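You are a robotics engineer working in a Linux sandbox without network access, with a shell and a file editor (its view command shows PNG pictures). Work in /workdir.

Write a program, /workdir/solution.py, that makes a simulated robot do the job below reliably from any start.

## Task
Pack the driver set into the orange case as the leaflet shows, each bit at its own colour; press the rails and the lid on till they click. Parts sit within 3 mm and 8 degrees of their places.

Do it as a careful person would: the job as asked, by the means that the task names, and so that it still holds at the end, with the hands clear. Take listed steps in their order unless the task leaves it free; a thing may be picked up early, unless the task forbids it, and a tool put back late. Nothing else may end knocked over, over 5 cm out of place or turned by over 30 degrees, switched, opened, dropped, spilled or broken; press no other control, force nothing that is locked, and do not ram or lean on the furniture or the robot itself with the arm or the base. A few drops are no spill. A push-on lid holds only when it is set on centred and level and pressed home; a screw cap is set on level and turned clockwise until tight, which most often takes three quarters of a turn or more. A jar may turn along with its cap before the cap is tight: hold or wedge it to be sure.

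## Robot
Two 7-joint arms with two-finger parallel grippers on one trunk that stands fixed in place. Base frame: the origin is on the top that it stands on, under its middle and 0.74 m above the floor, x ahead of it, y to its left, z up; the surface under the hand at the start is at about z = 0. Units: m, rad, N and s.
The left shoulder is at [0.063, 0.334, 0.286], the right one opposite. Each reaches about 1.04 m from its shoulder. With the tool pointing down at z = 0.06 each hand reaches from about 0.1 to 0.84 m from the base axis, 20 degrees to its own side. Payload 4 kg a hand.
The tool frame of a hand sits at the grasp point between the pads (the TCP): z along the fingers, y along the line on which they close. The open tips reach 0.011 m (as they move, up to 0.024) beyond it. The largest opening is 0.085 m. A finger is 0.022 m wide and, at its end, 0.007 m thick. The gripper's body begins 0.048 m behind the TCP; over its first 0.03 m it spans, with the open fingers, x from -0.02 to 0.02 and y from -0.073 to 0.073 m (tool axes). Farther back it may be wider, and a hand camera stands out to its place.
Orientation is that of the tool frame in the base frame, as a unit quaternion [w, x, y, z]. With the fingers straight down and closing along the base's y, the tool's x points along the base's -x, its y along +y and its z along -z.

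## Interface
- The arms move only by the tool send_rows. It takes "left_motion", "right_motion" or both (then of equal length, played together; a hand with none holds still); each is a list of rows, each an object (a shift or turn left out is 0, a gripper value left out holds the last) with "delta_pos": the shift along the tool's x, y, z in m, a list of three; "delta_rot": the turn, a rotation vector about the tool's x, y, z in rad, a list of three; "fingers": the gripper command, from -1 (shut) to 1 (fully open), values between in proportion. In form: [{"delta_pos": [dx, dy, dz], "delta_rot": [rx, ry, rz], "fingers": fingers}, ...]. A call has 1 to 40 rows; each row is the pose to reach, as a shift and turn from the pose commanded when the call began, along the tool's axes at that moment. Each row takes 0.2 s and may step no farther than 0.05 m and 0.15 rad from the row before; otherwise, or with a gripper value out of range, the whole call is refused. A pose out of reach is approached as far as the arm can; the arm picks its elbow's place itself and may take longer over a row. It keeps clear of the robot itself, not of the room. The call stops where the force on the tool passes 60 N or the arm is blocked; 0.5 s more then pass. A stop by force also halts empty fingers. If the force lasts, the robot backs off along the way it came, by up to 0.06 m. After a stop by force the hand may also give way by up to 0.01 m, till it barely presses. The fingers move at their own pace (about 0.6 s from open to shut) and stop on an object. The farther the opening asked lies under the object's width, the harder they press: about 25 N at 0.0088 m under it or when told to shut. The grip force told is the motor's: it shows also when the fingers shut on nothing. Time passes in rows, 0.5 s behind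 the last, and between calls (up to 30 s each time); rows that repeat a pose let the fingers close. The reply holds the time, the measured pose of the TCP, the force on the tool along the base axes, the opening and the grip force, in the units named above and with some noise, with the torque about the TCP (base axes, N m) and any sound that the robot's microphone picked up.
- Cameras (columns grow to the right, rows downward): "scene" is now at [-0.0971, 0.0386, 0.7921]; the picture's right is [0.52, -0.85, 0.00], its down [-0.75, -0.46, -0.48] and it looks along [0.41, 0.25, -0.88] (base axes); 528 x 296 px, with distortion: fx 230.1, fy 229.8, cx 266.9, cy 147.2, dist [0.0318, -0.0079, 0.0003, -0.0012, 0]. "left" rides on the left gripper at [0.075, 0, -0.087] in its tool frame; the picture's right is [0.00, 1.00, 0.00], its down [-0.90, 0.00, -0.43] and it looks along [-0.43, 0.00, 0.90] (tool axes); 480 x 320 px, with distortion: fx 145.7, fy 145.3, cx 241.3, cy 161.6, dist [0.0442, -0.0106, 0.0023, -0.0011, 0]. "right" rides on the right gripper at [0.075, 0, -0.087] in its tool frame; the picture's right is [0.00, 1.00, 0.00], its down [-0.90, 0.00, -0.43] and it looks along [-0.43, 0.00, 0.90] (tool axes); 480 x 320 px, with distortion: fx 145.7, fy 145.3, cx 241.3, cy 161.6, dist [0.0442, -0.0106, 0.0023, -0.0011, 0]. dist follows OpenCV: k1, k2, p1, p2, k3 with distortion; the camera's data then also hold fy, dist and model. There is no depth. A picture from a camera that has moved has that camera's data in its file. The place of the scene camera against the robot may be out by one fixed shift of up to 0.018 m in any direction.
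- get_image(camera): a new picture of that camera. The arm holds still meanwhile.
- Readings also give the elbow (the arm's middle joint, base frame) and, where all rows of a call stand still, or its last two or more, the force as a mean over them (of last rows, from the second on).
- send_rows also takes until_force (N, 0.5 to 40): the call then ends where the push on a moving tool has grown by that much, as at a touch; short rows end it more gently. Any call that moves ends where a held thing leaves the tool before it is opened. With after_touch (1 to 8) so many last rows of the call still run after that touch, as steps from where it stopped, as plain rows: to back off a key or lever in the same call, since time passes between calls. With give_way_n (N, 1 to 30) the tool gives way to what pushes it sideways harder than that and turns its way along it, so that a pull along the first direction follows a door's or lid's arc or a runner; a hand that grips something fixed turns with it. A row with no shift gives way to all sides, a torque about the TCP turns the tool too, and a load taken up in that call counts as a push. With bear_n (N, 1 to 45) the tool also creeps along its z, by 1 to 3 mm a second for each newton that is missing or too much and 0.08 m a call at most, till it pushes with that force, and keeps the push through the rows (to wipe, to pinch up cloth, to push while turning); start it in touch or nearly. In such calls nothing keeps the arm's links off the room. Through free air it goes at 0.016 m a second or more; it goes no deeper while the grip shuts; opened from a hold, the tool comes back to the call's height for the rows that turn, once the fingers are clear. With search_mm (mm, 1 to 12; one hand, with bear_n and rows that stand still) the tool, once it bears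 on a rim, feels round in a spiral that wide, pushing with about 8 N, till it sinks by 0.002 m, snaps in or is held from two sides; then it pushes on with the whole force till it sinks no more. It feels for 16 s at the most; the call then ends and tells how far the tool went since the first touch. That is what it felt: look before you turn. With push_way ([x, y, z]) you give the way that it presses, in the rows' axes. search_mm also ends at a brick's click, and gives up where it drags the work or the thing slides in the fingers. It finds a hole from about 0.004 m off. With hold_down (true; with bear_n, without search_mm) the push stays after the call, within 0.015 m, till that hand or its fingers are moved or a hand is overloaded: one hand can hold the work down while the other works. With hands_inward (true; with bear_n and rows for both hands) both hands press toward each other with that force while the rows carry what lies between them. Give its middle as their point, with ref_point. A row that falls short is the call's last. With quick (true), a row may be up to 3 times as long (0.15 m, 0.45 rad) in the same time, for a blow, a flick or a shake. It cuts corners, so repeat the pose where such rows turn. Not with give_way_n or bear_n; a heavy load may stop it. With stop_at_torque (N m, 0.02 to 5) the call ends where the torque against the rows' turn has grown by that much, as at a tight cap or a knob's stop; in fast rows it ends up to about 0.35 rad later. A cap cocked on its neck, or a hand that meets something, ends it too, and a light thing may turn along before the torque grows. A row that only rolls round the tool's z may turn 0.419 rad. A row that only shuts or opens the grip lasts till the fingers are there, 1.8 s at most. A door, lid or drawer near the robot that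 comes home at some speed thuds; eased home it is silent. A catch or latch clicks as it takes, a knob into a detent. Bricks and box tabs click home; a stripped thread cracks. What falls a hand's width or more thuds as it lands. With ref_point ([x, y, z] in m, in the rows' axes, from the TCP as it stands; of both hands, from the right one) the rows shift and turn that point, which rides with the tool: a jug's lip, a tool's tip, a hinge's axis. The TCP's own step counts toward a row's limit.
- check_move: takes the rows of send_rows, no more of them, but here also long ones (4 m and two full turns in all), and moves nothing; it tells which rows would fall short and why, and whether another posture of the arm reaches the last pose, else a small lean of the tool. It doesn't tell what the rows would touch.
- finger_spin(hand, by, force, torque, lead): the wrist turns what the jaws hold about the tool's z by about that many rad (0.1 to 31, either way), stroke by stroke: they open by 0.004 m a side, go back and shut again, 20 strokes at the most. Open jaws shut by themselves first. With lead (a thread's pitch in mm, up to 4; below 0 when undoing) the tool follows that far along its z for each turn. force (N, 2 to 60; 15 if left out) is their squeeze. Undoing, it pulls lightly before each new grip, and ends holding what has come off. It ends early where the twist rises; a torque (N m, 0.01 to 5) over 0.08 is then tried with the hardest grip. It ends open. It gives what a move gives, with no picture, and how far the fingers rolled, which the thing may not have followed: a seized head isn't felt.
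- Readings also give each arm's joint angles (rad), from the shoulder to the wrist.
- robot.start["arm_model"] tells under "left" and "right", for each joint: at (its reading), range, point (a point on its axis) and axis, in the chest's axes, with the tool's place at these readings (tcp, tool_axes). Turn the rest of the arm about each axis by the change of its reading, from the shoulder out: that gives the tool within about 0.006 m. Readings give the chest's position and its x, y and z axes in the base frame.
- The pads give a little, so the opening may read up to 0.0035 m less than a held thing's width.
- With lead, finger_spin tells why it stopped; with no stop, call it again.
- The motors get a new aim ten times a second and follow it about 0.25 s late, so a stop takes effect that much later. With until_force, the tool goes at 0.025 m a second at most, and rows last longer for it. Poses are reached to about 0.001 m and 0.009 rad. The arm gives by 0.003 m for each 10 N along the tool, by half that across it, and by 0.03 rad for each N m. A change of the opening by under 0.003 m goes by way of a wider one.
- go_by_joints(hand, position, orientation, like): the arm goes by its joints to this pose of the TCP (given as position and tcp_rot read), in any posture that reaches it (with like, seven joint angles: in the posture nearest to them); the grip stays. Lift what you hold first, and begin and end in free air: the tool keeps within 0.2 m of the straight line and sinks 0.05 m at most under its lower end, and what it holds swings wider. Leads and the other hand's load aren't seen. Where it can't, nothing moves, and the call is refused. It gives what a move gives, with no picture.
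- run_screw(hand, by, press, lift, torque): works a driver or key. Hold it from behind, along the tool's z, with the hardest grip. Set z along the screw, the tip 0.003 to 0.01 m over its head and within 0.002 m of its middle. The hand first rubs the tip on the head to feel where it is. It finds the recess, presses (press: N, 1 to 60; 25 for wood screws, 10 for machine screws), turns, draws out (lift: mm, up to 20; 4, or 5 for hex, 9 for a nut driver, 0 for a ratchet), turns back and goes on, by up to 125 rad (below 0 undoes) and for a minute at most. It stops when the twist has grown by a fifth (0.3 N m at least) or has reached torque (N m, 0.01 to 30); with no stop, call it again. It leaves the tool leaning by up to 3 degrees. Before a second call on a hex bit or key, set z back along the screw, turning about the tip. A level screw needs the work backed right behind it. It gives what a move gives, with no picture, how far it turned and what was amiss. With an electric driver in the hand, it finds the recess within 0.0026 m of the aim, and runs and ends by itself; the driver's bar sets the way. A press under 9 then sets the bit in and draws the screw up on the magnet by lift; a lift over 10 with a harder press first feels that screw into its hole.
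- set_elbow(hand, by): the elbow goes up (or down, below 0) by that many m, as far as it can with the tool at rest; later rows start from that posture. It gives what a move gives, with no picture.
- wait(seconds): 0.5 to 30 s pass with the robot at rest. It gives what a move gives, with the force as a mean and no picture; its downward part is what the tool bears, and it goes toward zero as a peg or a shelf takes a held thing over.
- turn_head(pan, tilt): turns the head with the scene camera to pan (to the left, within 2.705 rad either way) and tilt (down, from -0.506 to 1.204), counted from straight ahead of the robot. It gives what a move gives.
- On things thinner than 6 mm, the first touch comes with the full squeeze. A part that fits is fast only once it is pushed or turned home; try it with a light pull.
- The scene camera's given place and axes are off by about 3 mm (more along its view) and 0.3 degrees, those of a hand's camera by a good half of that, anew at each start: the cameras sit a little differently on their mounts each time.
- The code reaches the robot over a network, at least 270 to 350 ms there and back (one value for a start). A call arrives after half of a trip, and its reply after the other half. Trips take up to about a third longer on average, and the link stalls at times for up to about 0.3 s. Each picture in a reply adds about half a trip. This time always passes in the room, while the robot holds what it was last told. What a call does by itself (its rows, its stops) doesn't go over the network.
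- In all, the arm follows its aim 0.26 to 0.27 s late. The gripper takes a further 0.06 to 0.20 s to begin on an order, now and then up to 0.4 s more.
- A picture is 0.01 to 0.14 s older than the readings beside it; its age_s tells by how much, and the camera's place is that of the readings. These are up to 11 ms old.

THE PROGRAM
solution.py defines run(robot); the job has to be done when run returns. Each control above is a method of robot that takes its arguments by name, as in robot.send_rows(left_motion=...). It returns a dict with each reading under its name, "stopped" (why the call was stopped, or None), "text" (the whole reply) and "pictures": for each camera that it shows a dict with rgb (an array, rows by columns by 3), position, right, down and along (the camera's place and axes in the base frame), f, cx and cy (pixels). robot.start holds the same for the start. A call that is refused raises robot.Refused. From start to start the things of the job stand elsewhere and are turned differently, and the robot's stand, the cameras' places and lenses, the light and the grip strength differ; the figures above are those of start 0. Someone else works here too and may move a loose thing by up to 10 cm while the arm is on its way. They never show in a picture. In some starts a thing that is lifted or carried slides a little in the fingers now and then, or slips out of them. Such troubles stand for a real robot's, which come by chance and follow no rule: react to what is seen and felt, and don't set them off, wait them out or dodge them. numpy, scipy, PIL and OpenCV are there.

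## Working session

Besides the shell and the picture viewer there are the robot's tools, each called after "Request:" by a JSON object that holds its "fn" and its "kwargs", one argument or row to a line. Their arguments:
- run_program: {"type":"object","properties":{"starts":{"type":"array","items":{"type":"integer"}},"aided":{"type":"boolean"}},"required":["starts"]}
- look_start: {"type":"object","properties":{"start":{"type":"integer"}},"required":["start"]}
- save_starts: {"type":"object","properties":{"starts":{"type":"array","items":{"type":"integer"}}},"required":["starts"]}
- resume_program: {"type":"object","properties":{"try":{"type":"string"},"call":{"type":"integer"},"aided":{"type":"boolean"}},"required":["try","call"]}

Start 0 reads:
clock: 0.0
left_position: [0.4882, 0.3631, 0.3459]
left_tcp_rot: [0.0, 0.0, 1.0, 0.0]
left_ft_force: [0.3, -0.3, -0.4]
left_torque: [0.03, 0.01, 0.01]
left_gripper_width: 0.0852
left_grip_force: 0.0
left_joint angles: [0.63, 0.394, 1.075, 1.426, -0.346, 1.524, -2.714]
left_elbow: [0.2021, 0.2375, 0.6708]
right_position: [0.4532, -0.0777, 0.3206]
right_tcp_rot: [0.0, -0.001, 1.0, 0.001]
right_ft_force: [-1.4, -0.6, -0.3]
right_torque: [-0.03, 0.04, 0.02]
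right_gripper_width: 0.0851
right_grip_force: 0.0
right_joint angles: [0.34, 0.405, -0.354, 1.332, 0.138, 1.428, 2.456]
right_elbow: [0.2153, -0.2814, 0.6763]
chest position: [0.0001, 0.0001, 0.2857]
chest axes: [[1.0, 0.0004, 0.0], [-0.0004, 1.0, 0.0], [0.0, 0.0, 1.0]]
head pan, tilt: [0.55, 1.07]
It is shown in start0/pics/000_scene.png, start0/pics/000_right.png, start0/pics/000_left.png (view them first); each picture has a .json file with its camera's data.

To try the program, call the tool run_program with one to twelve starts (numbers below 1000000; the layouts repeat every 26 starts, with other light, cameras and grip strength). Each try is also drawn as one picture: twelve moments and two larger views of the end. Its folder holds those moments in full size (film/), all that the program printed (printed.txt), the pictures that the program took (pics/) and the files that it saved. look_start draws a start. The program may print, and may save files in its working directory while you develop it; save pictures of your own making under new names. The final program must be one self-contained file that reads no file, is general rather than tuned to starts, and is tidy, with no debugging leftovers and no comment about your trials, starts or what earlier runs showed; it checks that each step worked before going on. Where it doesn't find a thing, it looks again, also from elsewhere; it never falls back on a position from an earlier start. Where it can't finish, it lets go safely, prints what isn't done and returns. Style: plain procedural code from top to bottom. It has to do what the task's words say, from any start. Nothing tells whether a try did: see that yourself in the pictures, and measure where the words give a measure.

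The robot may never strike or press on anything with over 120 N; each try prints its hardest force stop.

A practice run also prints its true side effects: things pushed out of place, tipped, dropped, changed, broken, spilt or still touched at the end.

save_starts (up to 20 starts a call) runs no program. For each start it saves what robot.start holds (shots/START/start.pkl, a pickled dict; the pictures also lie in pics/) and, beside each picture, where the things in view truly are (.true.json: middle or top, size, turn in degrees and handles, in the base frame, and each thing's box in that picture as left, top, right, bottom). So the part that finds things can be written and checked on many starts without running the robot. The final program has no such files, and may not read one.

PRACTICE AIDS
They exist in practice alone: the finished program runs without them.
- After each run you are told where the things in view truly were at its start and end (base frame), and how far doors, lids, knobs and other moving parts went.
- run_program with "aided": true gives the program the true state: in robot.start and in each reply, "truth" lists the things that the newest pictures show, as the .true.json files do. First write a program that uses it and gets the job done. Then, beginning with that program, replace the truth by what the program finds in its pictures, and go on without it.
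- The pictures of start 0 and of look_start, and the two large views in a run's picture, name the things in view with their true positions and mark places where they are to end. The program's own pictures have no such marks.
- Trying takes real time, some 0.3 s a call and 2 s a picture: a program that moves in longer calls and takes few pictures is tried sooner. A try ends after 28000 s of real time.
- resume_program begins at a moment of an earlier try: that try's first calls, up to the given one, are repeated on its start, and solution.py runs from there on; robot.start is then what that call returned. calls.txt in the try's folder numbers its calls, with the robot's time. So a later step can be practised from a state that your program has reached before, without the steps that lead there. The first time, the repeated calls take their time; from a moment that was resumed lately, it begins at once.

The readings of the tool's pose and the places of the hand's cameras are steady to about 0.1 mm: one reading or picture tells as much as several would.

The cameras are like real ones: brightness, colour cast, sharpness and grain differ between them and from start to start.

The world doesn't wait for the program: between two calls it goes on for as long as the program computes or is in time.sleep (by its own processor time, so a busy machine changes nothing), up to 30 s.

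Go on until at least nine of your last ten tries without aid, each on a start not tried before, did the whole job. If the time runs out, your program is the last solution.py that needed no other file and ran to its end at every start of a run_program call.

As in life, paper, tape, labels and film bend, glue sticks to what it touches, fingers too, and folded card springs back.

```bash
cd /workdir; ls -laR . | head -50; cat start0/pics/*.json; nproc; free -g; python3 -c "import cv2, scipy, numpy; print(cv2.__version__, scipy.__version__, numpy.__version__)"
```

```text
.:
total 16
drwxr-xr-x  4 agent agent 4096 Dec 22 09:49 .
drwxr-xr-x 22 root  root  4096 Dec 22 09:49 ..
drwxr-xr-x  2 agent agent 4096 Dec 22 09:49 pics
drwxr-xr-x  3 agent agent 4096 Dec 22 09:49 start0

./pics:
total 8
drwxr-xr-x 2 agent agent 4096 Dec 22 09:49 .
drwxr-xr-x 4 agent agent 4096 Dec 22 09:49 ..

./start0:
total 12
drwxr-xr-x 3 agent agent 4096 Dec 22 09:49 .
drwxr-xr-x 4 agent agent 4096 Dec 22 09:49 ..
drwxr-xr-x 2 agent agent 4096 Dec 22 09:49 pics

./start0/pics:
total 728
drwxr-xr-x 2 agent agent   4096 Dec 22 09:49 .
drwxr-xr-x 3 agent agent   4096 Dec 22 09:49 ..
-rw-r--r-- 1 agent agent    271 Jan  1  1970 000_left.json
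-rw-r--r-- 1 agent agent 224015 Jan  1  1970 000_left.png
-rw-r--r-- 1 agent agent    275 Jan  1  1970 000_right.json
-rw-r--r-- 1 agent agent 232925 Jan  1  1970 000_right.png
-rw-r--r-- 1 agent agent    278 Jan  1  1970 000_scene.json
-rw-r--r-- 1 agent agent 264921 Jan  1  1970 000_scene.png
{"position": [0.4124, 0.3631, 0.4331], "right": [-0.0001, 1.0, 0.0001], "down": [0.9022, 0.0, 0.4313], "along": [0.4313, 0.0002, -0.9022], "f": 145.7, "cx": 241.3, "cy": 161.6, "fy": 145.3, "dist": [0.0442, -0.0106, 0.0023, -0.0011, 0], "model": "radial", "age_s": 0.026}{"position": [0.3782, -0.077, 0.4084], "right": [-0.0004, 1.0, 0.0011], "down": [0.9022, -0.0001, 0.4311], "along": [0.4311, 0.0011, -0.9022], "f": 145.7, "cx": 241.3, "cy": 161.6, "fy": 145.3, "dist": [0.0442, -0.0106, 0.0023, -0.0011, 0], "model": "radial", "age_s": 0.022}{"position": [-0.0971, 0.0386, 0.7921], "right": [0.5229, -0.8524, 0.0], "down": [-0.7474, -0.4584, -0.4809], "along": [0.4099, 0.2514, -0.8768], "f": 230.1, "cx": 266.9, "cy": 147.2, "fy": 229.8, "dist": [0.0318, -0.0079, 0.0003, -0.0012, 0], "model": "radial", "age_s": 0.047}2
               total        used        free      shared  buff/cache   available
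Mem:               3           0           3           0           0           3
Swap:              0           0           0
4.12.0 1.16.1 2.3.5
```

View /workdir/start0/pics/000_scene.png

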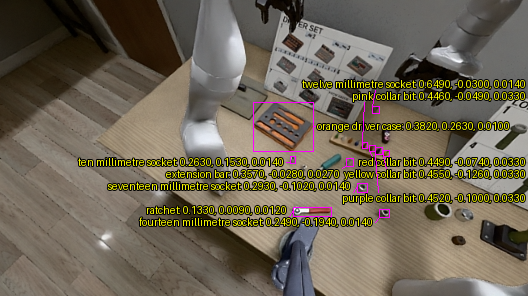

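View /workdir/start0/pics/000_right.png

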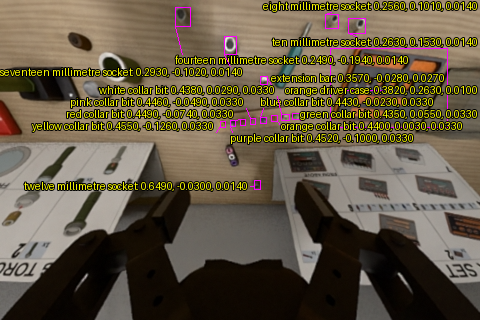

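View /workdir/start0/pics/000_left.png

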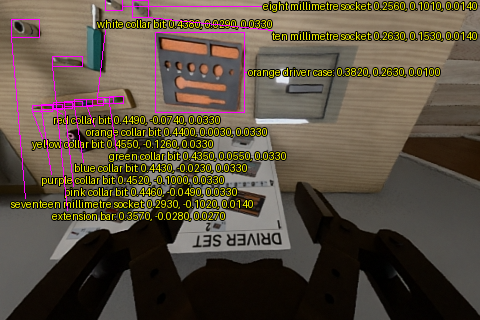

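Request:
{"fn": "save_starts", "kwargs": {
  "starts": [0,1,2,3,4,5,6,7,8,9,10,11,12,13,14,15,16,17,18,19]
}}

```text
shots/0: start.pkl, pics/000_scene.true.json, pics/000_right.true.json, pics/000_left.true.json
shots/1: start.pkl, pics/000_scene.true.json, pics/000_right.true.json, pics/000_left.true.json
shots/2: start.pkl, pics/000_scene.true.json, pics/000_right.true.json, pics/000_left.true.json
shots/3: start.pkl, pics/000_scene.true.json, pics/000_right.true.json, pics/000_left.true.json
shots/4: start.pkl, pics/000_scene.true.json, pics/000_right.true.json, pics/000_left.true.json
shots/5: start.pkl, pics/000_scene.true.json, pics/000_right.true.json, pics/000_left.true.json
shots/6: start.pkl, pics/000_scene.true.json, pics/000_right.true.json, pics/000_left.true.json
shots/7: start.pkl, pics/000_scene.true.json, pics/000_right.true.json, pics/000_left.true.json
shots/8: start.pkl, pics/000_scene.true.json, pics/000_right.true.json, pics/000_left.true.json
shots/9: start.pkl, pics/000_scene.true.json, pics/000_right.true.json, pics/000_left.true.json
shots/10: start.pkl, pics/000_scene.true.json, pics/000_right.true.json, pics/000_left.true.json
shots/11: start.pkl, pics/000_scene.true.json, pics/000_right.true.json, pics/000_left.true.json
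shots/12: start.pkl, pics/000_scene.true.json, pics/000_right.true.json, pics/000_left.true.json
shots/13: start.pkl, pics/000_scene.true.json, pics/000_right.true.json, pics/000_left.true.json
shots/14: start.pkl, pics/000_scene.true.json, pics/000_right.true.json, pics/000_left.true.json
shots/15: start.pkl, pics/000_scene.true.json, pics/000_right.true.json, pics/000_left.true.json
shots/16: start.pkl, pics/000_scene.true.json, pics/000_right.true.json, pics/000_left.true.json
shots/17: start.pkl, pics/000_scene.true.json, pics/000_right.true.json, pics/000_left.true.json
shots/18: start.pkl, pics/000_scene.true.json, pics/000_right.true.json, pics/000_left.true.json
shots/19: start.pkl, pics/000_scene.true.json, pics/000_right.true.json, pics/000_left.true.json
```

Request:
{"fn": "look_start", "kwargs": {
  "start": 0
}}

```text
clock: 0.0
left_position: [0.4882, 0.3631, 0.3459]
left_tcp_rot: [0.0, 0.0, 1.0, 0.0]
left_ft_force: [0.3, -0.3, -0.4]
left_torque: [0.03, 0.01, 0.01]
left_gripper_width: 0.0852
left_grip_force: 0.0
left_joint angles: [0.63, 0.394, 1.075, 1.426, -0.346, 1.524, -2.714]
left_elbow: [0.2021, 0.2375, 0.6708]
right_position: [0.4532, -0.0777, 0.3206]
right_tcp_rot: [0.0, -0.001, 1.0, 0.001]
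right_ft_force: [-1.4, -0.6, -0.3]
right_torque: [-0.03, 0.04, 0.02]
right_gripper_width: 0.0851
right_grip_force: 0.0
right_joint angles: [0.34, 0.405, -0.354, 1.332, 0.138, 1.428, 2.456]
right_elbow: [0.2153, -0.2814, 0.6763]
chest position: [0.0001, 0.0001, 0.2857]
chest axes: [[1.0, 0.0004, 0.0], [-0.0004, 1.0, 0.0], [0.0, 0.0, 1.0]]
head pan, tilt: [0.55, 1.07]
pictures: runs/002_start0/pics/000_scene.png, runs/002_start0/pics/000_right.png, runs/002_start0/pics/000_left.png
```

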